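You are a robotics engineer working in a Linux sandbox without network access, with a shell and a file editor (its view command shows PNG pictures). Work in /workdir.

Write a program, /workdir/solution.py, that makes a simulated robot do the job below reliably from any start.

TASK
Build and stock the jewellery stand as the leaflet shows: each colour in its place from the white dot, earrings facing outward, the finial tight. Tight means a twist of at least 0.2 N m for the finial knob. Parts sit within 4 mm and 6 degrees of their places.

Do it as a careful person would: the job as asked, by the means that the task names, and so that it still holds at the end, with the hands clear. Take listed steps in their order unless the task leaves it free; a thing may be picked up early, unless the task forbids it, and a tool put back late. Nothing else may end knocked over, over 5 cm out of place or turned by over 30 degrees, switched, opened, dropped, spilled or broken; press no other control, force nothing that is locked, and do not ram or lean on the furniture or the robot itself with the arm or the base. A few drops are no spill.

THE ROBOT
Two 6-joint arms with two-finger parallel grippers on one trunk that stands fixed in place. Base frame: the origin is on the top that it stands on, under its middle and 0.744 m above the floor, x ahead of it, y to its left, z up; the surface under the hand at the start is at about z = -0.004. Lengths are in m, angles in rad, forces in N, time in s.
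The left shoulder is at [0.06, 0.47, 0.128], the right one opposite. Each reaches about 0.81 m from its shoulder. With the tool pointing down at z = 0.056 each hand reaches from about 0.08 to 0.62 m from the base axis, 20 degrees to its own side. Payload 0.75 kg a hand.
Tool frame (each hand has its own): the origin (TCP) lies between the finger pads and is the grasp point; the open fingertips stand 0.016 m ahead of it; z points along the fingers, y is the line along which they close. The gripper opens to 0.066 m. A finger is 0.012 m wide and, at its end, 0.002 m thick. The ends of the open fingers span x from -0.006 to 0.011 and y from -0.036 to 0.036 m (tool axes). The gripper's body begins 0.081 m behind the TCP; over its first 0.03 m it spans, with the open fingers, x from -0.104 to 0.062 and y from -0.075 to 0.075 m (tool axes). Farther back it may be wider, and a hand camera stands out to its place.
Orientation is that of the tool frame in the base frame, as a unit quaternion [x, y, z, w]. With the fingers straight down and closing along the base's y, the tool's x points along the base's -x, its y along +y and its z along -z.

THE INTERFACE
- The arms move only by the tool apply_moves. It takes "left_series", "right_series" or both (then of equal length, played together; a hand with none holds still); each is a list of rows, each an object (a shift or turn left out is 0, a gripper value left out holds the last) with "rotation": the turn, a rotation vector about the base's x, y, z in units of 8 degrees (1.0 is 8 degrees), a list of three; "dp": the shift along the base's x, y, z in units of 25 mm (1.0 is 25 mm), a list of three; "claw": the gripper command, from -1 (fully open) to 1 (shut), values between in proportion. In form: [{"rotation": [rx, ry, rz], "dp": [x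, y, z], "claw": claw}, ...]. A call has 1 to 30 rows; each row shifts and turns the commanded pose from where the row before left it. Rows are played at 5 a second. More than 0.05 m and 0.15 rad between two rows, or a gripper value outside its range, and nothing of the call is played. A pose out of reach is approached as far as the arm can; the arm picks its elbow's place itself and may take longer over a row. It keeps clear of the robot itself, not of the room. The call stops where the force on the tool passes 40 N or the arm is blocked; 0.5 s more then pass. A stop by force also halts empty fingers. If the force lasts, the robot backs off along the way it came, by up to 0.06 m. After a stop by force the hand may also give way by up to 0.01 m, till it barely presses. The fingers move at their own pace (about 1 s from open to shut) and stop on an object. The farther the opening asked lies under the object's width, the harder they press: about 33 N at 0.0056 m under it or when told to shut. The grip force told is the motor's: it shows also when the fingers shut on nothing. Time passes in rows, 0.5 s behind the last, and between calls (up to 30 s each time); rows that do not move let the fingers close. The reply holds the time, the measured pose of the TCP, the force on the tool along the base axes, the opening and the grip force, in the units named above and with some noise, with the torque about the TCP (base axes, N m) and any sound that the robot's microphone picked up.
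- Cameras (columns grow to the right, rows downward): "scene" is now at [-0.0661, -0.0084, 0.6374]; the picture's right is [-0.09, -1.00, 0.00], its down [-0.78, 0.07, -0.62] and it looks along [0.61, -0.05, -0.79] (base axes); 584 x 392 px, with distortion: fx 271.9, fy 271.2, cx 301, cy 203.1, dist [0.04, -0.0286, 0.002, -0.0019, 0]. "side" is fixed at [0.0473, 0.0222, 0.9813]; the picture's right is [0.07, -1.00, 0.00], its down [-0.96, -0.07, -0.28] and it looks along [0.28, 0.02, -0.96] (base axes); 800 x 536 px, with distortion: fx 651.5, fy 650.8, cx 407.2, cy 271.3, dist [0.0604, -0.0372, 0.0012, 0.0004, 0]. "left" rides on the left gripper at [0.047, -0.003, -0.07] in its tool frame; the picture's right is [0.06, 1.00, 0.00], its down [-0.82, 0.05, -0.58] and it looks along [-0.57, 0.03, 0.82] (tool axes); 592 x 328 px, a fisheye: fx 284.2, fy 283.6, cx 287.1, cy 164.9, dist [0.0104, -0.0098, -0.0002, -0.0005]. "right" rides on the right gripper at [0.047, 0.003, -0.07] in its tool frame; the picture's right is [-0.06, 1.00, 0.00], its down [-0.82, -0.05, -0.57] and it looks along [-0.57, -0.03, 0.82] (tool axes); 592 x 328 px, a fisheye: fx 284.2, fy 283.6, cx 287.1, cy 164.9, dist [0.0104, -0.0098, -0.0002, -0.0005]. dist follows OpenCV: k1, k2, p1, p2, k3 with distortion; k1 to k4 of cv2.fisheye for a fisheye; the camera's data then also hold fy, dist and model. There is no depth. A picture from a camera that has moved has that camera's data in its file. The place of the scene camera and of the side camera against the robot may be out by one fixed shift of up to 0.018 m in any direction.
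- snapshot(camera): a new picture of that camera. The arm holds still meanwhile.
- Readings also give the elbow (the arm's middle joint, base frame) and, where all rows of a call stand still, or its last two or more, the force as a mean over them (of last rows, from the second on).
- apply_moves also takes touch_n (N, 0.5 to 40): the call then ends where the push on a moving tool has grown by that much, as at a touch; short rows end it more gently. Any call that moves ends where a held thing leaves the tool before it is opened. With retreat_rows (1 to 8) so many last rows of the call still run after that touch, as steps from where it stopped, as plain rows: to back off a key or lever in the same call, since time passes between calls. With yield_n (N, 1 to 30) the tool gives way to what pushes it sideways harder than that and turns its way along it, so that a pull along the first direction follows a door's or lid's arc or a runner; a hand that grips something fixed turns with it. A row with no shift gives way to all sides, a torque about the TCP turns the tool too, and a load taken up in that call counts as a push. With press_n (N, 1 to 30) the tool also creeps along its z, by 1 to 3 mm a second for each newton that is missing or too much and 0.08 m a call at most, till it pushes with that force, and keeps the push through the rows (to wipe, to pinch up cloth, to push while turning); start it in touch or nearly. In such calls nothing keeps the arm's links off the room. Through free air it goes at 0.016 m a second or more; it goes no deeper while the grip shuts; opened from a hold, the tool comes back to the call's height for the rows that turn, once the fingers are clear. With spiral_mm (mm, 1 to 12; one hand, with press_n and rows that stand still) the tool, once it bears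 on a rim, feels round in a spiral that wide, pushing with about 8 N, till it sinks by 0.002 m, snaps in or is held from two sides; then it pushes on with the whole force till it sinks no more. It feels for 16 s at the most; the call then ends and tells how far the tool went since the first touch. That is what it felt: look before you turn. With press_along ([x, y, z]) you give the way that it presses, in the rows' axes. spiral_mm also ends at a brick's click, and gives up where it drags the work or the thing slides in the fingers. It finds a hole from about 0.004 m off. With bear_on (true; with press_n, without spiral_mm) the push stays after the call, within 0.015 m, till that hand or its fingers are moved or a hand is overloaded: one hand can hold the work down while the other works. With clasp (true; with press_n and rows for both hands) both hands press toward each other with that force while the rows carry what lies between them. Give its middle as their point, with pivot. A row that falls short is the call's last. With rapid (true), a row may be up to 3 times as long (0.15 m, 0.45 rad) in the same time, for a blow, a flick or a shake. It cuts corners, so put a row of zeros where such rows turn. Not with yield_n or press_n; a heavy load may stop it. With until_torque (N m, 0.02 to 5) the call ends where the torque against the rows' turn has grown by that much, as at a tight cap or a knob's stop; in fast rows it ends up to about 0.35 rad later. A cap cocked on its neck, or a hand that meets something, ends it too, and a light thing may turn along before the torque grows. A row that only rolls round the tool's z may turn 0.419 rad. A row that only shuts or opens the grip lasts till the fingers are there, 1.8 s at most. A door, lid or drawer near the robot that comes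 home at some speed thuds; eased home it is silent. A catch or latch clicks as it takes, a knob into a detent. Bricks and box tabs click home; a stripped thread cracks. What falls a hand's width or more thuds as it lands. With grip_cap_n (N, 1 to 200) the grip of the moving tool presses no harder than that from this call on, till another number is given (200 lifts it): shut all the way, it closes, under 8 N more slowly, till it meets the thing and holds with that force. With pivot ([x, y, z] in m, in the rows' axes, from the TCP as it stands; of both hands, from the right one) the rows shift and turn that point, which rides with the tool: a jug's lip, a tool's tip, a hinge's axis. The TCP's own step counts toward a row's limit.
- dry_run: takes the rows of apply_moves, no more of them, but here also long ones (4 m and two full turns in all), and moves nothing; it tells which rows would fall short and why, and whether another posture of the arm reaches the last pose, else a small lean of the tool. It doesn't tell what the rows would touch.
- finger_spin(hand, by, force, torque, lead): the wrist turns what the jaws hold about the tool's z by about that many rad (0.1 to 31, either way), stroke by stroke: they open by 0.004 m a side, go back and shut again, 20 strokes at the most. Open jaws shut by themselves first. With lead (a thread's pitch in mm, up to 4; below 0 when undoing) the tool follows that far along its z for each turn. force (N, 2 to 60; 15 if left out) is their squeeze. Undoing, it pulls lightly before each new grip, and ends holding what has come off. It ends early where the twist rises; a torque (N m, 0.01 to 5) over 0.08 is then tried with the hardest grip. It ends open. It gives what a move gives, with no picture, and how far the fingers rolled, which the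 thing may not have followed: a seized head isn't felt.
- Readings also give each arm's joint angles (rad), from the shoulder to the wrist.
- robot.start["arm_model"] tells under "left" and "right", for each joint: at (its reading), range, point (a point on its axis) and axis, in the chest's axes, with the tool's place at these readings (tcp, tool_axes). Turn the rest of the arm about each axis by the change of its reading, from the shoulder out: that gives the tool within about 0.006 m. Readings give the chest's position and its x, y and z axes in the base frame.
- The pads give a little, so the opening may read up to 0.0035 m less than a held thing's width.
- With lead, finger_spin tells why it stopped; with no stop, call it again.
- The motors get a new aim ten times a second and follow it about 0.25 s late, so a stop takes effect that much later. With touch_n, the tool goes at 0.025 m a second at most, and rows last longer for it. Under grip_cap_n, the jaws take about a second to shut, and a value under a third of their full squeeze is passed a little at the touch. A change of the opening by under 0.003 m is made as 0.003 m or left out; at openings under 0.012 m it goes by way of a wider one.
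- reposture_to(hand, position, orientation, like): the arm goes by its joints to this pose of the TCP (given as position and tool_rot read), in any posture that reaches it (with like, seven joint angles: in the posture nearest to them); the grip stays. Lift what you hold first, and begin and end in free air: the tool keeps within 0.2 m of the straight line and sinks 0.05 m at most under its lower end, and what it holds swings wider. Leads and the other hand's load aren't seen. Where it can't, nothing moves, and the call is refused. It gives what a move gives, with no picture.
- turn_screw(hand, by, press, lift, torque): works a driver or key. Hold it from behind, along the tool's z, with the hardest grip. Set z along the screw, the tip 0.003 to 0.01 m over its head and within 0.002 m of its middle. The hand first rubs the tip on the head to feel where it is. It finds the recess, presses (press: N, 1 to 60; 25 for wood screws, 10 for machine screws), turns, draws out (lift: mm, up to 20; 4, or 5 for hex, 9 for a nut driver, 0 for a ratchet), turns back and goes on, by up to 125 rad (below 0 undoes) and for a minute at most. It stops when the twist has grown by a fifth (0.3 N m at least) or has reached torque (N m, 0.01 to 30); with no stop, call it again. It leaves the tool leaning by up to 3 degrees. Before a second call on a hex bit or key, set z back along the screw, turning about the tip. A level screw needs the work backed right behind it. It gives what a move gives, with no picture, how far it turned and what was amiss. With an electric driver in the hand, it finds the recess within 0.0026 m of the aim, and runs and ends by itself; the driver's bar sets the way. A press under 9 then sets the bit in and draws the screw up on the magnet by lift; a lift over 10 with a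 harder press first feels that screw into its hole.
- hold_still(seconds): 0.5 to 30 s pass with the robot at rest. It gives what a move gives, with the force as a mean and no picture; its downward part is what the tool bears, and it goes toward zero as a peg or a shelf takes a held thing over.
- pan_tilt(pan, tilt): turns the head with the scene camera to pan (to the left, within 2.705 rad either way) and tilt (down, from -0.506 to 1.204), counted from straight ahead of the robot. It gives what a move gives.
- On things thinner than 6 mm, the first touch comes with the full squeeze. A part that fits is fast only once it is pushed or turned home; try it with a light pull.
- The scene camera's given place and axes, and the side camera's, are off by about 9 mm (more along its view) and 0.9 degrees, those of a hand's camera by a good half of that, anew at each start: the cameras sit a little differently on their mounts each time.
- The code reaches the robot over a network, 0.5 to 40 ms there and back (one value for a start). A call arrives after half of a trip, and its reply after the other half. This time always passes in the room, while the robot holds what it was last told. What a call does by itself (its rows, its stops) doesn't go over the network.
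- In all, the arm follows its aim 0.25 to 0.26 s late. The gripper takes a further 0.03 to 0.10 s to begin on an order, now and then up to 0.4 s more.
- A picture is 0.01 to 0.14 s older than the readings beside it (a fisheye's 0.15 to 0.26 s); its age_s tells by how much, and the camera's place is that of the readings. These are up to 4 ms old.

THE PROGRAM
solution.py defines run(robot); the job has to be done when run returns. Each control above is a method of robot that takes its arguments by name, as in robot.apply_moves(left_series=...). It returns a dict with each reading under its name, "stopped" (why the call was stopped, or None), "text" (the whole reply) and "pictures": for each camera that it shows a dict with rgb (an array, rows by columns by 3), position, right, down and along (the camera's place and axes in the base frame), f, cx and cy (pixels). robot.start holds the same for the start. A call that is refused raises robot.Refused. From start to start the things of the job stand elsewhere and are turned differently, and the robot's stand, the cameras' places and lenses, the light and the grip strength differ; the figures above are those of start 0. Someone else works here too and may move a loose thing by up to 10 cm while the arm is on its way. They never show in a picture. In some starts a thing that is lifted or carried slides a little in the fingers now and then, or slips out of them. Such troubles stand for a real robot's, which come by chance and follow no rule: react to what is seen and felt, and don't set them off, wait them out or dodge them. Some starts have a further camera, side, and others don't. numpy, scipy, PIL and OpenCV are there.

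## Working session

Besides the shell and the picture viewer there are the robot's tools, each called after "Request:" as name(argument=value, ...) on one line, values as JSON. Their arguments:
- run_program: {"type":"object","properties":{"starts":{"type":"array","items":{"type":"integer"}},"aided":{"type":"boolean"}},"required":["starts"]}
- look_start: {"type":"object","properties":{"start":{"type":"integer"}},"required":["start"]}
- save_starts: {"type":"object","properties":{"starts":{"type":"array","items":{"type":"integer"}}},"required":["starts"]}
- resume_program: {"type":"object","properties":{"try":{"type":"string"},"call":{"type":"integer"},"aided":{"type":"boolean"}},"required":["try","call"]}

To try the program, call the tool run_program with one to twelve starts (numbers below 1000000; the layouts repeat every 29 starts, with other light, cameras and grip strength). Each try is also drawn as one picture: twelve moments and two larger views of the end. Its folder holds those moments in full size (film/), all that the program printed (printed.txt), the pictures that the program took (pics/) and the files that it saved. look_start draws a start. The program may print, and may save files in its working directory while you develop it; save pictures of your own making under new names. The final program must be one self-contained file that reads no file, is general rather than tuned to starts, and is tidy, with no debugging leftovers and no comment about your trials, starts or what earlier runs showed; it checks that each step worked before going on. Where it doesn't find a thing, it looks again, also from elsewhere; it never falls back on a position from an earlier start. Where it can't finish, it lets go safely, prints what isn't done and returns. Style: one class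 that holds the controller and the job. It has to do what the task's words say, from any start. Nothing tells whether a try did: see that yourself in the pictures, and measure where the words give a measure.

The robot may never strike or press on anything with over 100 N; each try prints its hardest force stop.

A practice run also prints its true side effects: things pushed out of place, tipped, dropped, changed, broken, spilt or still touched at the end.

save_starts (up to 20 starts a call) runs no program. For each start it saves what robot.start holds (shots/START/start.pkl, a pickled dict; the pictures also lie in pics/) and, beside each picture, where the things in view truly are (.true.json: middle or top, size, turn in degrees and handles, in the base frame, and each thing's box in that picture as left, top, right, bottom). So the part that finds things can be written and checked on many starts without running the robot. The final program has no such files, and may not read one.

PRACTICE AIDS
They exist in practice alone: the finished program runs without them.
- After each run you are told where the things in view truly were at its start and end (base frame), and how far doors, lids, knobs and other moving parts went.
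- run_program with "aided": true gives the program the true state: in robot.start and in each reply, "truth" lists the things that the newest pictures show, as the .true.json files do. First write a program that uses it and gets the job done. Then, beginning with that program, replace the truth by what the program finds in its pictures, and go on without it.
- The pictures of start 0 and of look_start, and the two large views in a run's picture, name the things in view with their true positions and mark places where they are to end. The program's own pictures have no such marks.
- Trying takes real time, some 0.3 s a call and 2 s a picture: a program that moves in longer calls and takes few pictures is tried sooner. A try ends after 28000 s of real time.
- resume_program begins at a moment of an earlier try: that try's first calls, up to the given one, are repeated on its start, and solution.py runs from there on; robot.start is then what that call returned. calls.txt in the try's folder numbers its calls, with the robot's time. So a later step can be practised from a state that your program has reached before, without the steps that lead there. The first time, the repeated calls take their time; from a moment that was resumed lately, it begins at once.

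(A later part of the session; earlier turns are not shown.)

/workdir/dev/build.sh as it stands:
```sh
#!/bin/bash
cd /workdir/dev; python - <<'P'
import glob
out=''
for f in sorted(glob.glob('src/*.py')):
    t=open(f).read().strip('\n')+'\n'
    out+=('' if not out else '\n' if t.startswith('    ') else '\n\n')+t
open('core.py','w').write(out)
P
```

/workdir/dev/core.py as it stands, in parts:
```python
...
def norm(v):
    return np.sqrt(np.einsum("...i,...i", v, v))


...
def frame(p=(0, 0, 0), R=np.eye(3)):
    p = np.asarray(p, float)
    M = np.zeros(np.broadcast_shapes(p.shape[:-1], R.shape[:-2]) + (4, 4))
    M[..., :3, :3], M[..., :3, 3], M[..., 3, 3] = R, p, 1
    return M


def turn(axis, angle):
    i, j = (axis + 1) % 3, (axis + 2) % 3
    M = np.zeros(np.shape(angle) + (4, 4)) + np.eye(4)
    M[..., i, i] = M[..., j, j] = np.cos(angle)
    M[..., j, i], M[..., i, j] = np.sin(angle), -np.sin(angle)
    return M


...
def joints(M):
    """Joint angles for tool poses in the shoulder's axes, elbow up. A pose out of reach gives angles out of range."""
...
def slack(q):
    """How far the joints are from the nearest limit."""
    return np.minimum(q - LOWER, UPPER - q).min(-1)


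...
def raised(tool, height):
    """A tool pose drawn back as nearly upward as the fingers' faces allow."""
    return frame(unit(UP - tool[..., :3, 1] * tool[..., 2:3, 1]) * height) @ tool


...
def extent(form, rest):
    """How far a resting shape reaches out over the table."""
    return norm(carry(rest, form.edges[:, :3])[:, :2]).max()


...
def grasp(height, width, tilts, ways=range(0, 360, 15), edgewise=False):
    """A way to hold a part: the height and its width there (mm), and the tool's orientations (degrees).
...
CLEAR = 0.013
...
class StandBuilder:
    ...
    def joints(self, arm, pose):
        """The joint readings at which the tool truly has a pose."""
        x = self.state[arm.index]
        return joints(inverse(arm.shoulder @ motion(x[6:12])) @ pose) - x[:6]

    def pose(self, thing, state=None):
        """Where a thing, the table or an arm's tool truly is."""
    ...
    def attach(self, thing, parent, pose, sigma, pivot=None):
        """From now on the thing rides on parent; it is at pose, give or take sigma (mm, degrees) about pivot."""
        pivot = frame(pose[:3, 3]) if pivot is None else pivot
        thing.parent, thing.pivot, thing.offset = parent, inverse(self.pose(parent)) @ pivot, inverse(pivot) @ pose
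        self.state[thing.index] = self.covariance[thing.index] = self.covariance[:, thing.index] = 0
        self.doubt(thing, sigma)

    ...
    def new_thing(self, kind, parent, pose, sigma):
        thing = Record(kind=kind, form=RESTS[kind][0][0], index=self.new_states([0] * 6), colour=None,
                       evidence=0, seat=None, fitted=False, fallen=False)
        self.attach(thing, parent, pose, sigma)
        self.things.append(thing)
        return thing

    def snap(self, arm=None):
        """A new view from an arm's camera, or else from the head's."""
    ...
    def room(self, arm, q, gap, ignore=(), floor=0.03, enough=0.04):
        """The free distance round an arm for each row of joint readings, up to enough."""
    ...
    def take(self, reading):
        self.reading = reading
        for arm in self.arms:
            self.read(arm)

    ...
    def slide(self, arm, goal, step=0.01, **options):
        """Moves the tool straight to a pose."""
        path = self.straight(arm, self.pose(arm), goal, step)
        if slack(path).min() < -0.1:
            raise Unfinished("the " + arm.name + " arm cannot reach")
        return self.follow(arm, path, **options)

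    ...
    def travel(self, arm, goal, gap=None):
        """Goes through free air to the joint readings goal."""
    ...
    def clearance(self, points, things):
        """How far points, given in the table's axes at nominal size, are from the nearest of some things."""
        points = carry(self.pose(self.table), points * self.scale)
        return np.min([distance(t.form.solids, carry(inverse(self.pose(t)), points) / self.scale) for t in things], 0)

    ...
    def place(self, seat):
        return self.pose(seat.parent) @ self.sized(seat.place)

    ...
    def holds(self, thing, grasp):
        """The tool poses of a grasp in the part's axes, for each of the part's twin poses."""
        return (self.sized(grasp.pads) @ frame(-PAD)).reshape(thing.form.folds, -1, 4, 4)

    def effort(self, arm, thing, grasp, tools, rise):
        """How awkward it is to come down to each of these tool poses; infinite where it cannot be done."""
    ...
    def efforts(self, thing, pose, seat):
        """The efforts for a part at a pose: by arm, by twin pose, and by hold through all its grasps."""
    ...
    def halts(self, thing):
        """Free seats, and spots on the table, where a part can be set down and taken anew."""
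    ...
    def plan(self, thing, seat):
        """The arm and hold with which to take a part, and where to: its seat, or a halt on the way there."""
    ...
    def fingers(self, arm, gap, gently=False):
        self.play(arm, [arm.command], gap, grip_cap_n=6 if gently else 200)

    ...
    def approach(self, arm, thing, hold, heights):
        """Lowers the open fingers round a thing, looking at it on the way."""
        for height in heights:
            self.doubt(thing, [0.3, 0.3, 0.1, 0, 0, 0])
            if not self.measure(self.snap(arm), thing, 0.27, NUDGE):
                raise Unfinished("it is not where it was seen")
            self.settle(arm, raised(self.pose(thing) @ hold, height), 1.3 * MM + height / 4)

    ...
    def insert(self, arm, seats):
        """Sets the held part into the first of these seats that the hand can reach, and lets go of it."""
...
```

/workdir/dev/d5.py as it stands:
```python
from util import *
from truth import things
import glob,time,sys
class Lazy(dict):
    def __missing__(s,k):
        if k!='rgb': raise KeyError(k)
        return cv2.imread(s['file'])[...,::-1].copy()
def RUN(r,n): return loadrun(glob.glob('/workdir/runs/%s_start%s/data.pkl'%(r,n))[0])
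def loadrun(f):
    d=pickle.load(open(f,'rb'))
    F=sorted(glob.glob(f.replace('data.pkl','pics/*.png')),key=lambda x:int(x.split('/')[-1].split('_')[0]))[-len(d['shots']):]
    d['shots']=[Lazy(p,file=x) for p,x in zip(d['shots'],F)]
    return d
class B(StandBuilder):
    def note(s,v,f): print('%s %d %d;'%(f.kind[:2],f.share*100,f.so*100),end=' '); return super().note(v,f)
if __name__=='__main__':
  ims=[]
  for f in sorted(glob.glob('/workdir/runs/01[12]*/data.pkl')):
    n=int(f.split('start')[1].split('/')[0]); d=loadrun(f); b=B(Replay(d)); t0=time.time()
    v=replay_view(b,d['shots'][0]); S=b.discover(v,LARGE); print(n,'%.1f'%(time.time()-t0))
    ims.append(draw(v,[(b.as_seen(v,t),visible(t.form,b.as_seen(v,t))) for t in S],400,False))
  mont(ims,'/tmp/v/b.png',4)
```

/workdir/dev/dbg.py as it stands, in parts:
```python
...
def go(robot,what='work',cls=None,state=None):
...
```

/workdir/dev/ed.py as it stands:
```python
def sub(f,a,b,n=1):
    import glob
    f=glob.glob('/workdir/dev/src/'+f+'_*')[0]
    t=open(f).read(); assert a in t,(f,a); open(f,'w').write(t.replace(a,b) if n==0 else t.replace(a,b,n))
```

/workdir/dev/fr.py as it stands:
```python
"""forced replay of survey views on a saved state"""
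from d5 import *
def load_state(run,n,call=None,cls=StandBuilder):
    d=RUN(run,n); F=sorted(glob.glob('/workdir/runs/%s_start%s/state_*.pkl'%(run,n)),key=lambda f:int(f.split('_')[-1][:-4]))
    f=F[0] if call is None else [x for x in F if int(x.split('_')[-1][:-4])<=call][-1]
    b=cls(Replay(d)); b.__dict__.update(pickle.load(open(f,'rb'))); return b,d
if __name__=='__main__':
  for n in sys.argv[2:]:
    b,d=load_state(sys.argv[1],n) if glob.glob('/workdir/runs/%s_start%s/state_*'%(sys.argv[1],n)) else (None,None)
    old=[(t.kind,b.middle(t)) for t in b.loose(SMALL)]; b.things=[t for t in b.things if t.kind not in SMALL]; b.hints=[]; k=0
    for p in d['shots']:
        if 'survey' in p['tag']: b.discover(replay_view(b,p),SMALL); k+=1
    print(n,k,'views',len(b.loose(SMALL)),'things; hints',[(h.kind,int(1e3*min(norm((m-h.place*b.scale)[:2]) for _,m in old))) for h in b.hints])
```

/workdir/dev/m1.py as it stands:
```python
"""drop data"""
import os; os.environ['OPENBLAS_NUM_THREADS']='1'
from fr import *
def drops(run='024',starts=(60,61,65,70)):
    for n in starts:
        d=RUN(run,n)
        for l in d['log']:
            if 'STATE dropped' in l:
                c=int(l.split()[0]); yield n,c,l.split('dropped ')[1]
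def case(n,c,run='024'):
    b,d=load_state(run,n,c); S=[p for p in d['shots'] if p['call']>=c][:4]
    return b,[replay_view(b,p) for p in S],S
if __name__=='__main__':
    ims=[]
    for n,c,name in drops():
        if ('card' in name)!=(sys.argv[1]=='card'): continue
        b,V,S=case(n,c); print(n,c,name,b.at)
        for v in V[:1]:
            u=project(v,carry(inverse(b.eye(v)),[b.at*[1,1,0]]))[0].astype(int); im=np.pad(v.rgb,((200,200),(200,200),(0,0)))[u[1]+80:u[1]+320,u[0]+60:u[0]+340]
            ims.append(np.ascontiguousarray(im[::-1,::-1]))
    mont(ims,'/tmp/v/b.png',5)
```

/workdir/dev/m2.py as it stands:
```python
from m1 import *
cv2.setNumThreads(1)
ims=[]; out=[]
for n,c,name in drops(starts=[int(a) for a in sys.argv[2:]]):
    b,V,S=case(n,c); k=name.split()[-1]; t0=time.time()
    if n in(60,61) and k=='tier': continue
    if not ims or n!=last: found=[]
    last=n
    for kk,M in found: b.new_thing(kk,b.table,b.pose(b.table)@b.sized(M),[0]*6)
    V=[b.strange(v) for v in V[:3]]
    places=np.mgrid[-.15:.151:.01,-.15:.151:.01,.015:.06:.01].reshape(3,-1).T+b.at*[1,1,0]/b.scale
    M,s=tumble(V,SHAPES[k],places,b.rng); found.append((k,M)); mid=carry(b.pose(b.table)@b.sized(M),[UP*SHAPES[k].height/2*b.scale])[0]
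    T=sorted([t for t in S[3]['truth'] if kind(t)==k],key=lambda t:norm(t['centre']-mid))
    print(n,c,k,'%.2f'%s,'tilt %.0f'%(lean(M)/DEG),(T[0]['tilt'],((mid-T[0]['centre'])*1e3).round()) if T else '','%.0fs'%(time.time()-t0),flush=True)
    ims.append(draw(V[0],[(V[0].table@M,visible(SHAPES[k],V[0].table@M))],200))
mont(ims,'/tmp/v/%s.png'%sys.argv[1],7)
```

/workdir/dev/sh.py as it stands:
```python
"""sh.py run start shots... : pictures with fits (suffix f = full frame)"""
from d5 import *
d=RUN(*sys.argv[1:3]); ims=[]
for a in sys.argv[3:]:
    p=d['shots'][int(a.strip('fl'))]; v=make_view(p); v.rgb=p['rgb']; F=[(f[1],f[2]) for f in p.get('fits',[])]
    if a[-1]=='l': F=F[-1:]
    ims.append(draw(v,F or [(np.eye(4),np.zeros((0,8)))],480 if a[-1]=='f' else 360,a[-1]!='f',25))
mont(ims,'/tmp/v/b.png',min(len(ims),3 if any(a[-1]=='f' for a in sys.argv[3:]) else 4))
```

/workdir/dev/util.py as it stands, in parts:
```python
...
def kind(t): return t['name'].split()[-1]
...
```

```bash
cd /workdir/dev; head -24 ../runs/025_start60/log.txt | cut -c1-140; cat > t.py <<'P'
from m1 import *
b,d=load_state('025',60,60); t=b.task.thing; print(b.pose(t))
here,there=b.efforts(t,b.pose(t),None),b.efforts(t,b.place(b.task.seat),b.task.seat)
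np.set_printoptions(precision=0)
print(here[:,0,26:].reshape(2,2,2,-1)[:,0]); print(there[:,0,26:].reshape(2,2,2,-1)[:,0])
g=GRASPS['card'][1]; T=b.pose(t)@b.holds(t,g)[0]
for a in b.arms:
    q=b.joints(a,T); print(slack(q)*100); print(b.room(a,q,b.gap(g),[t],floor=-.007)*1e3)
print([(p['call'],[t['centre'] for t in p['truth'] if kind(t)=='base']) for p in d['shots'][:10]])
P
python t.py
```

```text
0 t346 STATE green card
0 t346 RUMMAGE green card [0.27 0.06 0.02]
7 t363   tumble 0.90 [0.28 0.13 0.  ] tilt 90 #2
14 t396   tumble 0.82 [0.28 0.13 0.  ] tilt 90 #5
14 t396 FALLEN green card [0.28 0.13 0.  ] tilt 90
14 t396   see card 0.78 len241 sur1.0  [ 0.5 -0.1 -0.2 -0.2  0.1 -1.5] #5
14 t396   see card 0.82 len348 sur0.5  [ 0.  -0.1 -0.2  0.2 -0.3  0.1] #5
14 t396   see card 0.89 len313 sur1.5  [-0.5 -0.  -0.  -0.2  0.1  0. ] #5
16 t403   see card 0.87 len305 sur1.0  [-0.1 -0.2  0.1 -0.1  0.1  0.2] #6
18 t405   see card 0.89 len347 sur0.8  [-0.1 -0.2 -0.1 -0.1  0.1  0.1] #7
20 t407   see card 0.87 len291 sur1.1  [ 0.1 -0.2 -0.1 -0.   0.   0.2] #8
20 t407 READ [1. 1. 1.]
22 t410   see card 0.93 len338 sur0.6  [-0.1 -0.  -0.  -0.   0.   0.1] #9
22 t410 TROUBLE green card neither hand can bring it there
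22 t410 STATE green card
24 t412   see card 0.91 len303 sur0.6  [-0.1  0.   0.  -0.   0.   0.1] #10
26 t415   see card 0.79 len352 sur0.9  [ 0.1  0.1  0.2 -0.1 -0.   0.2] #11
28 t417   see card 0.87 len339 sur0.8  [-0.1 -0.  -0.1 -0.  -0.   0.1] #12
28 t417 READ [1. 1. 1.]
30 t419   see card 0.89 len305 sur0.5  [ 0.1 -0.   0.  -0.  -0.   0.1] #13
30 t419 TROUBLE green card neither hand can bring it there
30 t419 STATE green card
32 t421   see card 0.88 len348 sur0.5  [ 0.   0.  -0.  -0.  -0.   0.1] #14
34 t423   see card 0.87 len347 sur0.6  [-0.  -0.  -0.  -0.  -0.   0.1] #15
[[ 0.91  0.02 -0.42  0.26]
 [-0.42  0.01 -0.91  0.12]
 [-0.01  1.    0.01 -0.  ]
 [ 0.    0.    0.    1.  ]]
[[[inf inf inf inf inf inf inf inf inf inf inf inf inf inf inf inf inf inf inf inf 29. 22. inf inf inf inf]
  [inf inf inf 19. 27. inf inf inf inf inf inf inf inf inf inf inf inf inf inf inf inf inf inf inf inf inf]]

 [[inf inf inf inf inf inf inf inf inf inf inf inf inf inf inf inf inf inf inf inf inf inf inf inf inf inf]
  [inf inf inf inf inf inf inf inf inf inf inf inf inf inf inf inf inf inf inf inf inf inf inf inf inf inf]]]
[[[inf inf inf inf inf inf inf inf inf inf inf inf inf 11. 11. 12. inf inf inf inf inf inf inf inf inf inf]
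  [inf inf inf inf inf inf inf inf 13. 11. 10. 10.  9. inf inf inf inf inf inf inf inf inf inf inf inf inf]]

 [[inf inf inf inf inf inf inf 16. 26. 12. 10. 10.  9. 11. 11. 12. inf inf inf inf inf inf inf inf inf inf]
  [inf inf inf inf inf inf inf inf 13. 11. 10. 10.  9. 11. 11. 13. 16. inf inf inf inf inf inf inf inf inf]]]
[ -4. -14. -23. -35. -45. -51. -53. -53. -54. -57. -63. -66. -60.  13.  28.  40.  43.  48.  56.  69.  62.  52.  48.  52.  63.  68.  45.  63.  52.  49.  53.  63.  75.  67.  59.  48.  37.  26.  12.
 -61. -67. -61. -57. -53. -55. -55. -53. -46. -36. -24. -12.  -3.]
[-195. -224. -248. -268. -282. -291. -293. -289. -279. -264. -243. -216. -185.  -14.   -7.   -5.   -5.   -5.   -5.   -3.   -1.    2.   -3.   -7.  -42.  -67.  -16.   -8.   -4.    2.   -0.   -3.   -5.
   -5.   -5.   -5.   -8.  -39.  -63. -192. -223. -248. -268. -282. -291. -293. -289. -279. -264. -243. -218. -188.]
[-79. -67. -60. -64. -68. -71. -74. -77. -66. -43. -28. -22. -21.  -2.  -9.   5.  33.  49.  37.  15. -30. -30. -30. -30. -34. -47. -48. -34. -30. -30. -30. -30. -10.  -9.  -6.   0.   2.  -7.  -4.
 -21. -23. -31. -46. -78. -76. -74. -71. -67. -63. -59. -66. -78.]
[-140. -165. -189. -211. -231. -249. -264. -276. -281. -262. -240. -214. -184.  -14.   -7.   -5.   -5.   -5.   -5.   -3.   -5.  -31.  -32.  -30.  -43.  -61.  -14.   -8.  -31.  -32.  -30.   -5.   -5.
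   -5.   -5.   -5.   -8.  -39.  -63. -191. -220. -245. -267. -283. -274. -261. -245. -227. -206. -184. -160. -135.]
[(1, [[0.274, -0.031, 0.005]]), (3, [[0.274, -0.031, 0.005]]), (6, [[0.274, -0.031, 0.005]]), (8, [[0.274, -0.031, 0.005]]), (11, [[0.274, -0.031, 0.005]]), (13, [[0.274, -0.031, 0.005]]), (15, [[0.204, -0.062, 0.005]]), (17, [[0.204, -0.062, 0.005]]), (19, [[0.204, -0.062, 0.005]]), (21, [[0.204, -0.062, 0.005]])]
```

```bash
cd /workdir/dev && cat > t.py <<'P'
from m1 import *
b,d=load_state('025',60,60); t=b.task.thing
here,there=b.efforts(t,b.pose(t),None),b.efforts(t,b.place(b.task.seat),b.task.seat)
np.set_printoptions(precision=0); print(here.shape,t.fallen)
H=b.halts(t); print(len(H),sum(h.depth==0 for h in H))
for h in H[::4]:
    e=b.efforts(t,b.place(h),h); print(h.depth,b.leg(here,e).min().round(),b.leg(e,there).min().round(),end='; ')
P
python t.py
```

```text
(2, 1, 130) True
14 0
0.015 inf 1.0; 0.015 inf 1.0; 0.015 inf 1.0; 0.015 inf 1.0; 
```

```bash
cd /workdir/dev && python - <<'P'
from ed import sub
sub('7','''                free = spots[self.clearance(spots, others) > extent(thing.form, rest) + 0.04]
                seats += [Record(parent=self.table, place=frame(spot) @ turn(2, 2.4 * k) @ rest, depth=0)
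                          for k, spot in enumerate(free[:24])]
''','''                free = np.minimum(self.clearance(spots, others) - extent(thing.form, rest), 0.04)
                seats += [Record(parent=self.table, place=frame(spots[k]) @ turn(2, 2.4 * n) @ rest, depth=0)
                          for n, k in enumerate(np.argsort(-free, kind="stable")[:24]) if free[k] > 0.005]
''')
sub('7','''norm((self.cells - [0.32, 0, 0]) * [1, 0.55, 1]) < 0.2])''','''norm((self.cells - [0.32, 0, 0]) * [1, 0.55, 1]) < 0.22])[::5]''')
sub('7','return grasp.width * self.scale + CLEAR','return grasp.width * self.scale + CLEAR * (0.6 if grasp.edgewise else 1)')
sub('3z','for height in (50, 10))','for height in (52, 30, 8))')
P
./build.sh; python t.py;  cat >> t.py <<'P'
for i in range(3):
    a,h,tg=b.plan(t,b.task.seat); print(a.name,t.grasp.height,t.grasp.width,h[:3,2]*100,tg.depth,tg is b.task.seat); b.attach(t,tg.parent,b.place(tg),[0]*6); t.seat=tg if tg.depth else None
P
python t.py | tail -3 | cut -d';' -f17-
```

```text
(2, 1, 182) True
62 48
0.015 inf 1.0; 0.015 inf 1.0; 0.015 inf 1.0; 0.015 inf 1.0; 0 inf inf; 0 inf 26.0; 0 inf 26.0; 0 inf 23.0; 0 inf 26.0; 0 inf 21.0; 0 19.0 22.0; 0 19.0 21.0; 0 22.0 23.0; 0 19.0 inf; 0 19.0 21.0; 0 19.0 21.0;  left 0.03 0.04 [ -0. -94. -34.] 0.015 False
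left 0.0565 0.003 [-34.   0. -94.] 0.015 True
right 0.0565 0.003 [   0.    0. -100.] 0.015 True
```

Request:
resume_program(try="024_start60", call=130, aided=true)

```text
start 60: the program ran to its end; ended at 692 s after 215 calls; force stops 0; side effects: js card green is still touched; picture: runs/026_start60/film.png
truly, at the start (base frame, m): jewellery stand base middle [0.274, -0.031, 0.005], turned -92.0 degrees; stand post middle [0.356, 0.156, 0.088], turned 163.0 degrees; ring tier middle [0.377, 0.273, 0.022], turned 178.0 degrees; header sign middle [0.132, -0.215, 0.005], turned -50.0 degrees; ring cone middle [0.449, -0.246, 0.016], turned -127.0 degrees; resin ring middle [0.138, -0.325, -0.003], turned -31.0 degrees; ring cone middle [0.391, -0.328, 0.016], turned -110.0 degrees; resin ring middle [0.514, -0.262, -0.003], turned 121.0 degrees; ring cone middle [0.221, -0.255, 0.016], turned -20.0 degrees; resin ring middle [0.238, -0.435, -0.003], turned -2.0 degrees; ring cone middle [0.216, -0.305, 0.016], turned 53.0 degrees; resin ring middle [0.238, -0.367, -0.003], turned 68.0 degrees; drop earring card middle [0.25, 0.247, 0.025], turned -79.0 degrees; drop earring card middle [0.218, 0.171, 0.025], turned -79.0 degrees; drop earring card middle [0.192, 0.306, 0.025], turned -79.0 degrees; drop earring card middle [0.263, 0.18, 0.025], turned -79.0 degrees
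truly, at the end (base frame, m): jewellery stand base middle [0.204, -0.062, 0.005], turned -92.0 degrees; stand post middle [0.356, 0.156, 0.088], turned 163.0 degrees; ring tier middle [0.377, 0.273, 0.022], turned 178.0 degrees; header sign middle [0.132, -0.215, 0.005], turned -50.0 degrees; ring cone middle [0.449, -0.246, 0.016], turned -127.0 degrees; resin ring middle [0.138, -0.325, -0.003], turned -31.0 degrees; ring cone middle [0.391, -0.328, 0.016], turned -110.0 degrees; resin ring middle [0.514, -0.262, -0.003], turned 121.0 degrees; ring cone middle [0.221, -0.255, 0.016], turned -20.0 degrees; resin ring middle [0.238, -0.435, -0.003], turned -2.0 degrees; ring cone middle [0.216, -0.305, 0.016], turned 53.0 degrees; resin ring middle [0.238, -0.367, -0.003], turned 68.0 degrees; drop earring card middle [0.251, 0.246, 0.025], turned -79.0 degrees; drop earring card middle [0.219, 0.172, 0.025], turned -79.0 degrees; drop earring card middle [0.193, 0.305, 0.025], turned -79.0 degrees; drop earring card middle [0.243, 0.488, 0.325], turned -90.0 degrees
green card: it does not go in; green card: the hand cannot bring it there; green card: the hand cannot bring it there; green card: the hand cannot bring it there; green card: the hand cannot bring it there; green card: the hand cannot bring it there; FAIL green card
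fitted 0 cpu 27
```

```bash
cd /workdir/dev; grep -v "see base\|settle" ../runs/026_start60/log.txt | sed -n '12,90p' | cut -c1-130
```

```text
21 t411 READ [-1. -1.  1.]
23 t413   see card 0.83 len306 sur0.9  [0.1 0.  0.  0.  0.  0. ] #9
23 t413 PICK card green left tilt -80 w40
26 t426   see card 0.95/0.95 len322 sur1.3  [ 0.5  0.7 -0.1 -0.  -0.   0. ] #10
28 t428   see card 0.95/0.95 len349 sur1.0  [-0.   0.2  0.2 -0.   0.   0. ] #11
30 t430   see card 0.93 len372 sur0.7  [ 0.   0.1 -0.  -0.   0.   0. ] #12
31 t431   pick  [ 0.5 -0.1  0.7] F [ 0. -0.  2.] o46.1 
32 t433   pick  [-0.2 -0.3  1.2] F [ 1. -1.  5.] o45.9 
33 t434   pick  [ 0. -0.  2.] F [ 1. -1.  5.] o45.9 
34 t436   fingers 27.9 3.9
35 t438   above  [ 0.3 -0.1 -0.9] F [-0. -1. -4.] o18.9 
36 t444 INSERT 0.015
37 t444   see card 0.27/0.55 len248 sur2.5 MOVED [ 1.  12.9  4.6  8.8 -0.8  0.1] #13
37 t444   see rack 0.00/0.00 len0 sur0.0 BAD [0. 0. 0. 0. 0. 0.] #13
38 t446   feel  [0.9 0.1 0.4] F [ 1. -1.  1.] o18.9 rel [ 0.9  0.2 35.4] tilt 0.1
39 t448   feel  [ 0.3 -0.7  1.1] F [0. 4. 3.] o15.3 rel [ 0.3 -0.9 25.4] tilt 0.3
40 t448   see rack 0.00/0.00 len0 sur0.0 BAD [0. 0. 0. 0. 0. 0.] #14
46 t456   sink  [-0.1 -0.   0.7] F [-1.  3. 10.] o15.3 rel [ 0.5 -0.8 16.4] tilt 0.5
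47 t458   feel  [0.1 0.7 0.6] F [ 0. -4.  3.] o15.1 rel [ 1. -0. 21.] tilt 0.8
49 t460   sink  [-0.1 -0.2  0.8] F [-0.  4.  9.] o15.5 rel [-0.2 -0.6 17.1] tilt 0.8
50 t462   feel  [-0.1 -0.   1.7] F [-0. -3.  2.] o15.3 rel [-0.4 -0.6 21.9] tilt 0.7
52 t465   sink  [-0.1 -0.3  1.2] F [-1.  4.  9.] o15.3 rel [-0.6 -0.2 17.7] tilt 0.5
53 t466   feel  [ 0.  -0.   0.1] F [-0. -4.  3.] o15.1 rel [-0.5 -0.1 20.4] tilt 0.4
55 t469   sink  [0.2 0.1 0.8] F [-0.  3.  9.] o15.1 rel [ 0.9 -0.4 16.4] tilt 0.3
56 t470   feel  [ 0.1 -0.2 -0.7] F [-0. -3.  3.] o15.3 rel [ 0.8 -0.3 19.6] tilt 0.5
59 t474   sink  [-0.   0.1  1.7] F [-1.  2.  8.] o15.3 rel [ 0.6 -0.  17.1] tilt 0.5
60 t476   feel  [-0.  -0.   0.9] F [-0. -3.  3.] o15.1 rel [ 0.7  0.2 21.2] tilt 0.3
61 t477   feel  [ 0.4  2.9 -3.7] F [ 0. -4. -4.] o15.3 rel [-0.   3.2 31.3] tilt 0.4
62 t478   feel  [ 0.4 -0.2 -1.4] F [ 1.  1. -4.] o15.3 rel [ 0.1 -0.1 33.6] tilt 0.2
63 t478   see card 0.00/0.00 len0 sur0.0 BAD [0. 0. 0. 0. 0. 0.] #15
63 t478   see rack 0.00/0.00 len0 sur0.0 BAD [0. 0. 0. 0. 0. 0.] #15
64 t480   feel  [-0.6  2.1 -1.3] F [ 0. -4. -4.] o15.3 rel [-0.8  2.3 33.7] tilt 0.1
65 t481   feel  [-0.5 -0.4 -0.4] F [-0.  4.  4.] o15.5 rel [-0.5 -0.7 23.9] tilt 0.4
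66 t481   see rack 0.00/0.00 len0 sur0.0 BAD [0. 0. 0. 0. 0. 0.] #16
69 t486   sink  [-0.4 -0.1  1.8] F [-0.  3.  9.] o15.3 rel [-1.5 -0.9 18.5] tilt 0.3
70 t487   feel  [ 0.1 -0.   2.3] F [ 0. -3.  2.] o15.3 rel [-1.4 -1.1 22.5] tilt 0.4
73 t492   sink  [-0.3 -0.2  1.7] F [-1.  5.  9.] o15.5 rel [ 1.1 -0.4 18.3] tilt 0.1
74 t493   feel  [0.2 0.2 0.6] F [ 0. -3.  3.] o15.3 rel [ 1.3 -0.2 20.9] tilt 0.2
78 t498   sink  [0.3 0.1 0.4] F [-0.  1.  9.] o15.1 rel [-0.3  0.4 16.5] tilt 0.5
79 t500   feel  [0.  0.1 1.1] F [ 0. -5.  2.] o15.1 rel [-0.2  0.3 21.4] tilt 0.7
82 t504   sink  [ 0.3 -0.1  0.7] F [-2.  5. 12.] o15.5 rel [-0.5 -0.4 15.5] tilt 0.4
83 t505   feel  [-0.1  0.1  0.3] F [-1. -4.  2.] o15.3 rel [-0.5 -0.1 20.6] tilt 0.7
86 t509   sink  [-0.  -0.5  1.2] F [-0.  3.  9.] o15.3 rel [ 1.5  0.3 16.1] tilt 0.2
87 t510   feel  [ 0.1  0.5 -0.2] F [ 1. -4.  3.] o15.1 rel [ 1.6  0.7 20. ] tilt 0.3
88 t512   feel  [-0.6  3.1 -5.3] F [ 0. -3. -4.] o15.3 rel [-1.   3.8 29.6] tilt 0.7
89 t513   feel  [-0.7  1.3 -3. ] F [-0.  1. -4.] o15.3 rel [-1.1  1.5 32. ] tilt 0.3
90 t513   see card 0.00/0.00 len0 sur0.0 BAD [0. 0. 0. 0. 0. 0.] #17
90 t513   see rack 0.00/0.00 len0 sur0.0 BAD [0. 0. 0. 0. 0. 0.] #17
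91 t515   feel  [ 0.3  1.1 -2.2] F [-0.  1. -4.] o15.3 rel [-0.   1.2 32.7] tilt 0.3
92 t516   feel  [-0.9 -0.7 -0.1] F [1. 4. 2.] o15.3 rel [-1.1 -1.  24.1] tilt 0.5
93 t516   see rack 0.00/0.00 len0 sur0.0 BAD [0. 0. 0. 0. 0. 0.] #18
100 t526   sink  [-0.2 -0.2  0.9] F [-1.  4.  9.] o15.5 rel [-1.9 -0.6 16.7] tilt 0.2
101 t527   feel  [0.1 0.3 1.5] F [-0. -4.  2.] o15.1 rel [-1.8 -0.1 21.8] tilt 0.2
106 t534   sink  [-0.  -0.2  0.1] F [-1.  5.  9.] o15.6 rel [ 0.8 -0.9 15.7] tilt 0.1
107 t535   feel  [ 0.2  0.4 -0.1] F [-0. -4.  2.] o15.1 rel [ 1.  -0.4 20.2] tilt 0.2
114 t545   sink  [-0.2 -0.6  1. ] F [-0.  3.  9.] o15.3 rel [ 0.7  0.4 16.7] tilt 0.4
115 t546   feel  [-0.   0.  -0.2] F [ 0. -4.  3.] o15.3 rel [ 0.7  0.9 20.1] tilt 0.2
118 t550   sink  [ 0.1 -0.1  1.2] F [-1.  2.  9.] o15.1 rel [-2.2 -0.3 15.8] tilt 0.2
119 t552   feel  [-0.8  0.1 -0.9] F [-0. -5.  3.] o15.1 rel [-2.9 -0.2 19.4] tilt 0.2
122 t556   sink  [-0.1 -0.2  0.9] F [-0.  4.  9.] o15.3 rel [ 1.8  0.4 15.8] tilt 0.3
123 t557   feel  [0.1 0.4 0.3] F [ 0. -5.  2.] o15.1 rel [ 1.9  1.1 20.6] tilt 0.6
124 t559   feel  [ 0.2  2.7 -4.8] F [ 1. -4. -5.] o15.3 rel [-0.3  3.  30.1] tilt 0.5
125 t560   feel  [ 0.3  0.9 -3.7] F [ 0.  1. -4.] o15.3 rel [-0.2  1.2 31.3] tilt 0.5
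126 t560   see card 0.00/0.00 len0 sur0.0 BAD [0. 0. 0. 0. 0. 0.] #19
126 t560   see rack 0.00/0.00 len0 sur0.0 BAD [0. 0. 0. 0. 0. 0.] #19
127 t561   feel  [-0.1  0.5 -2.1] F [ 0. -4. -4.] o15.3 rel [-0.5  0.6 32.9] tilt 0.4
128 t563   feel  [-0.1  0.5 -0.1] F [0. 3. 3.] o15.3 rel [-0.1  0.2 24.2] tilt 0.5
129 t563   see rack 0.00/0.00 len0 sur0.0 BAD [0. 0. 0. 0. 0. 0.] #20
134 t570   sink  [ 0.1 -0.3  0.6] F [-1.  4.  9.] o15.3 rel [-1.4  1.  15.8] tilt 0.3
135 t571   feel  [0.1 0.2 1.9] F [-0. -5.  2.] o15.1 rel [-1.4  1.1 22.2] tilt 0.2
140 t578   sink  [-0.2 -0.1  0.2] F [-1.  5.  9.] o15.6 rel [-0.3 -1.4 16. ] tilt 0.4
141 t579   feel  [ 0.2 -0.1 -0. ] F [-1. -2.  2.] o15.6 rel [-0.2 -1.3 20.2] tilt 0.4
150 t592   sink  [0.2 0.  0.7] F [0. 1. 9.] o15.5 rel [ 1.8  0.5 16.1] tilt 0.7
151 t593   feel  [-0.2  0.5  0. ] F [ 0. -5.  2.] o15.1 rel [ 1.5  1.3 20.3] tilt 0.3
153 t596   sink  [-0.1 -0.   1.3] F [0. 2. 9.] o15.1 rel [-2.5 -0.2 16.4] tilt 0.4
154 t597   feel  [-0.5  0.6 -0.2] F [ 0. -5.  2.] o15.1 rel [-2.8  0.5 20.1] tilt 0.3
160 t606   sink  [-0.2  0.   0.4] F [-0.  5. 10.] o15.5 rel [ 1.1 -0.8 15.3] tilt 0.3
161 t607   feel  [-0.3  0.2  0.4] F [ 0. -4.  2.] o15.1 rel [ 0.8 -0.8 20.7] tilt 0.4
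162 t608   feel  [-0.2  1.9 -3.6] F [ 0. -4. -4.] o15.3 rel [-0.6  2.  31.3] tilt 0.3
```

```bash
cd /workdir/dev && python sh.py 026 60 11f 12f 13f 14f; sed -n '9,12p' ../runs/026_start60/log.txt
```

```text
17 t407   see card 0.86 len300 sur0.1  [ 0. -0. -0. -0. -0. -0.] #6
19 t409   see card 0.85 len352 sur0.5  [ 0.1  0.  -0.  -0.   0.  -0. ] #7
21 t411   see card 0.84 len345 sur0.4  [ 0. -0.  0. -0.  0.  0.] #8
21 t411 READ [-1. -1.  1.]
```

View /tmp/v/b.png

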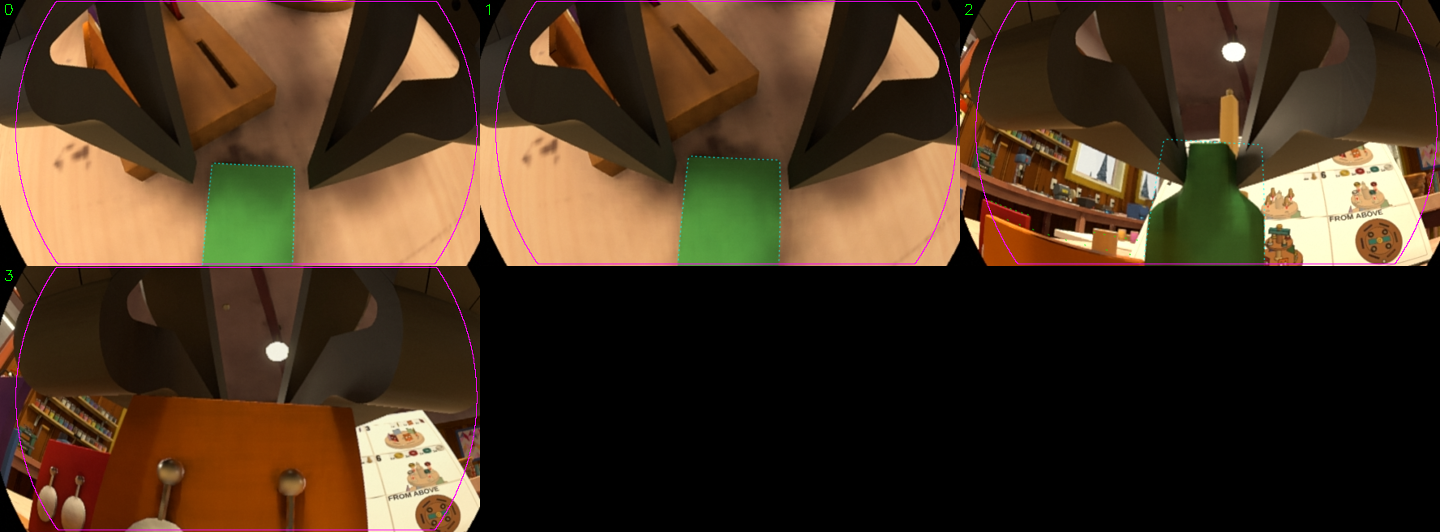

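```bash
cd /workdir/dev && head -3 ../runs/025_start60/calls.txt; sed -n '129,134p;150,154p' ../runs/025_start60/calls.txt; ls ../runs/025_start60/
```

```text
1 3.8 s apply_moves
2 7.9 s apply_moves
3 9.0 s pan_tilt
129 345.4 s apply_moves
130 346.5 s apply_moves
131 349.5 s apply_moves
132 349.5 s snapshot
133 353.2 s apply_moves
134 353.2 s snapshot
150 407.2 s snapshot
151 409.7 s apply_moves
152 409.7 s snapshot
153 412.2 s apply_moves
154 412.2 s snapshot
calls.txt
core_used.py
data.pkl
film
film.png
log.txt
pics
printed.txt
solution.py
state_0.pkl
state_22.pkl
state_30.pkl
state_39.pkl
state_47.pkl
state_55.pkl
```

```bash
cd /workdir/dev && cat > ../solution.py <<'P'
import os; os.environ['OPENBLAS_NUM_THREADS']='1'
import sys; sys.path.insert(0,'/workdir/dev')
from drop import *
from fr import load_state
class X(Drop):
    def job(s):
        b,_=load_state('025',60,60); t=s.new_thing('card',s.table,b.pose(b.task.thing),[1,1,.3,.5,.5,2]); t.fallen=True; t.grasp=g=GRASPS['card'][2]
        arm=s.arms[0]; H=s.holds(t,g)[0]; c=s.effort(arm,t,g,s.pose(t)@H,.03)+99*(abs(H[:,2,2])>.05); hold=H[c.argmin()]; print(c.min())
        s.travel(arm,s.joints(arm,raised(s.pose(t)@hold,.03)),s.gap(g)); s.approach(arm,t,hold,(.012,0))
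        for _ in range(2): s.slide(arm, raised(s.pose(arm), -0.002), 0.003, free=False)
        w=.04*s.scale; print('w',w)
        for d in (0,1,2,3,4,2):
            s.fingers(arm,w+.006); s.fingers(arm,w-d*MM); s.take(s.robot.hold_still(seconds=.5)); print(d,arm.opening,s.reading['left_gripper_force']); s.snap(arm)
        s.slide(arm,raised(s.pose(arm),.03),.005,free=False); s.snap(arm); print(arm.opening,s.reading['left_gripper_force'])
        s.slide(arm,raised(s.pose(arm),.1),.01,free=False)
        s.slide(arm,s.pose(arm)@turn(1,.7),.02,free=False); s.snap(arm); print([(x['centre'],x['tilt']) for x in s.robot.truth if kind(x)=='card'])
        s.take(s.robot.hold_still(seconds=5)); s.snap(arm)
def run(robot): go(robot,'job',X,'024_start60/state_130.pkl')
P
```

```text
(no output)
```

Request:
resume_program(try="024_start60", call=130, aided=true)

```text
start 60: the program ran to its end; ended at 388 s after 39 calls; force stops 0; side effects: js card green is still touched; picture: runs/027_start60/film.png
truly, at the start (base frame, m): jewellery stand base middle [0.274, -0.031, 0.005], turned -92.0 degrees; stand post middle [0.356, 0.156, 0.088], turned 163.0 degrees; ring tier middle [0.377, 0.273, 0.022], turned 178.0 degrees; header sign middle [0.132, -0.215, 0.005], turned -50.0 degrees; ring cone middle [0.449, -0.246, 0.016], turned -127.0 degrees; resin ring middle [0.138, -0.325, -0.003], turned -31.0 degrees; ring cone middle [0.391, -0.328, 0.016], turned -110.0 degrees; resin ring middle [0.514, -0.262, -0.003], turned 121.0 degrees; ring cone middle [0.221, -0.255, 0.016], turned -20.0 degrees; resin ring middle [0.238, -0.435, -0.003], turned -2.0 degrees; ring cone middle [0.216, -0.305, 0.016], turned 53.0 degrees; resin ring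 middle [0.238, -0.367, -0.003], turned 68.0 degrees; drop earring card middle [0.25, 0.247, 0.025], turned -79.0 degrees; drop earring card middle [0.218, 0.171, 0.025], turned -79.0 degrees; drop earring card middle [0.192, 0.306, 0.025], turned -79.0 degrees; drop earring card middle [0.263, 0.18, 0.025], turned -79.0 degrees
truly, at the end (base frame, m): jewellery stand base middle [0.204, -0.062, 0.005], turned -92.0 degrees; stand post middle [0.356, 0.156, 0.088], turned 163.0 degrees; ring tier middle [0.377, 0.273, 0.022], turned 178.0 degrees; header sign middle [0.132, -0.215, 0.005], turned -50.0 degrees; ring cone middle [0.449, -0.246, 0.016], turned -127.0 degrees; resin ring middle [0.138, -0.325, -0.003], turned -31.0 degrees; ring cone middle [0.391, -0.328, 0.016], turned -110.0 degrees; resin ring middle [0.514, -0.262, -0.003], turned 121.0 degrees; ring cone middle [0.221, -0.255, 0.016], turned -20.0 degrees; resin ring middle [0.238, -0.435, -0.003], turned -2.0 degrees; ring cone middle [0.216, -0.305, 0.016], turned 53.0 degrees; resin ring middle [0.238, -0.367, -0.003], turned 68.0 degrees; drop earring card middle [0.25, 0.247, 0.025], turned -79.0 degrees; drop earring card middle [0.218, 0.171, 0.025], turned -79.0 degrees; drop earring card middle [0.192, 0.306, 0.025], turned -79.0 degrees; drop earring card middle [0.257, 0.103, 0.131], turned -24.0 degrees
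9.546275808763477
w 0.038089028313566684
0 0.0386 0.0
1 0.0359 3.1
2 0.0367 3.2
3 0.0355 2.8
4 0.0338 3.5
2 0.0366 2.8
0.0366 2.9
[([0.25, 0.247, 0.025], 2), ([0.218, 0.171, 0.025], 2), ([0.192, 0.306, 0.025], 2), ([0.257, 0.103, 0.131], 130)]
fitted 0 cpu 1
```

```bash
cd /workdir/dev; cat raw.py; grep -v "fingers" ../runs/027_start60/log.txt | cut -c1-150; python sh.py 027 60 2f 4f 6f 8f 9f 10f
```

```text
"""raw.py run start x0 x1 y0 y1 zoom shots...: crops without overlay"""
from d5 import *
d=RUN(*sys.argv[1:3]); x0,x1,y0,y1,z=map(float,sys.argv[3:8]); ims=[]
for a in sys.argv[8:]:
    p=d['shots'][int(a)]; im=p['rgb'][int(y0):int(y1),int(x0):int(x1)]
    ims.append(cv2.resize(np.ascontiguousarray(im[::-1,::-1] if p['cam']!='scene' else im),None,fx=z,fy=z,interpolation=cv2.INTER_CUBIC))
n=max(1,1500//ims[0].shape[1]); ims+=[ims[0]*0]*(-len(ims)%min(n,len(ims)))
cv2.imwrite('/tmp/v/b.png',np.vstack([np.hstack(ims[k:k+n]) for k in range(0,len(ims),n)])[...,::-1])
2 t349   see card 0.85/0.85 len462 sur0.7  [-0.3  0.2  0.2  0.3  0.2  0.1] #0
3 t351   settle  [-0.1 -0.9  0.8] F [ 1. -1.  2.] o45.6 
4 t353   settle  [-0.4 -0.4  0.5] F [-1.  1.  1.] o45.6 
5 t353   see card 0.86/0.86 len537 sur1.0  [-0.1  0.3 -0.2  0.2 -0.   0.1] #1
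6 t354   settle  [-0.3 -0.4  1. ] F [ 0. -1.  2.] o45.6 
7 t356     [ 0.1 -0.2  1.1] F [ 1. -0.  2.] o45.6 
8 t357     [ 0.3 -0.1  0.2] F [ 0. -1.  2.] o45.6 
33 t377     [ 0.2  0.2 -2.5] F [-0. -0. -4.] o36.6 
35 t380     [ 2.1 -0.5 -2.3] F [ 0. -1. -3.] o36.6 
36 t383     [0.8 0.3 1.7] F [-2.  7. -1.] o36.6 
```

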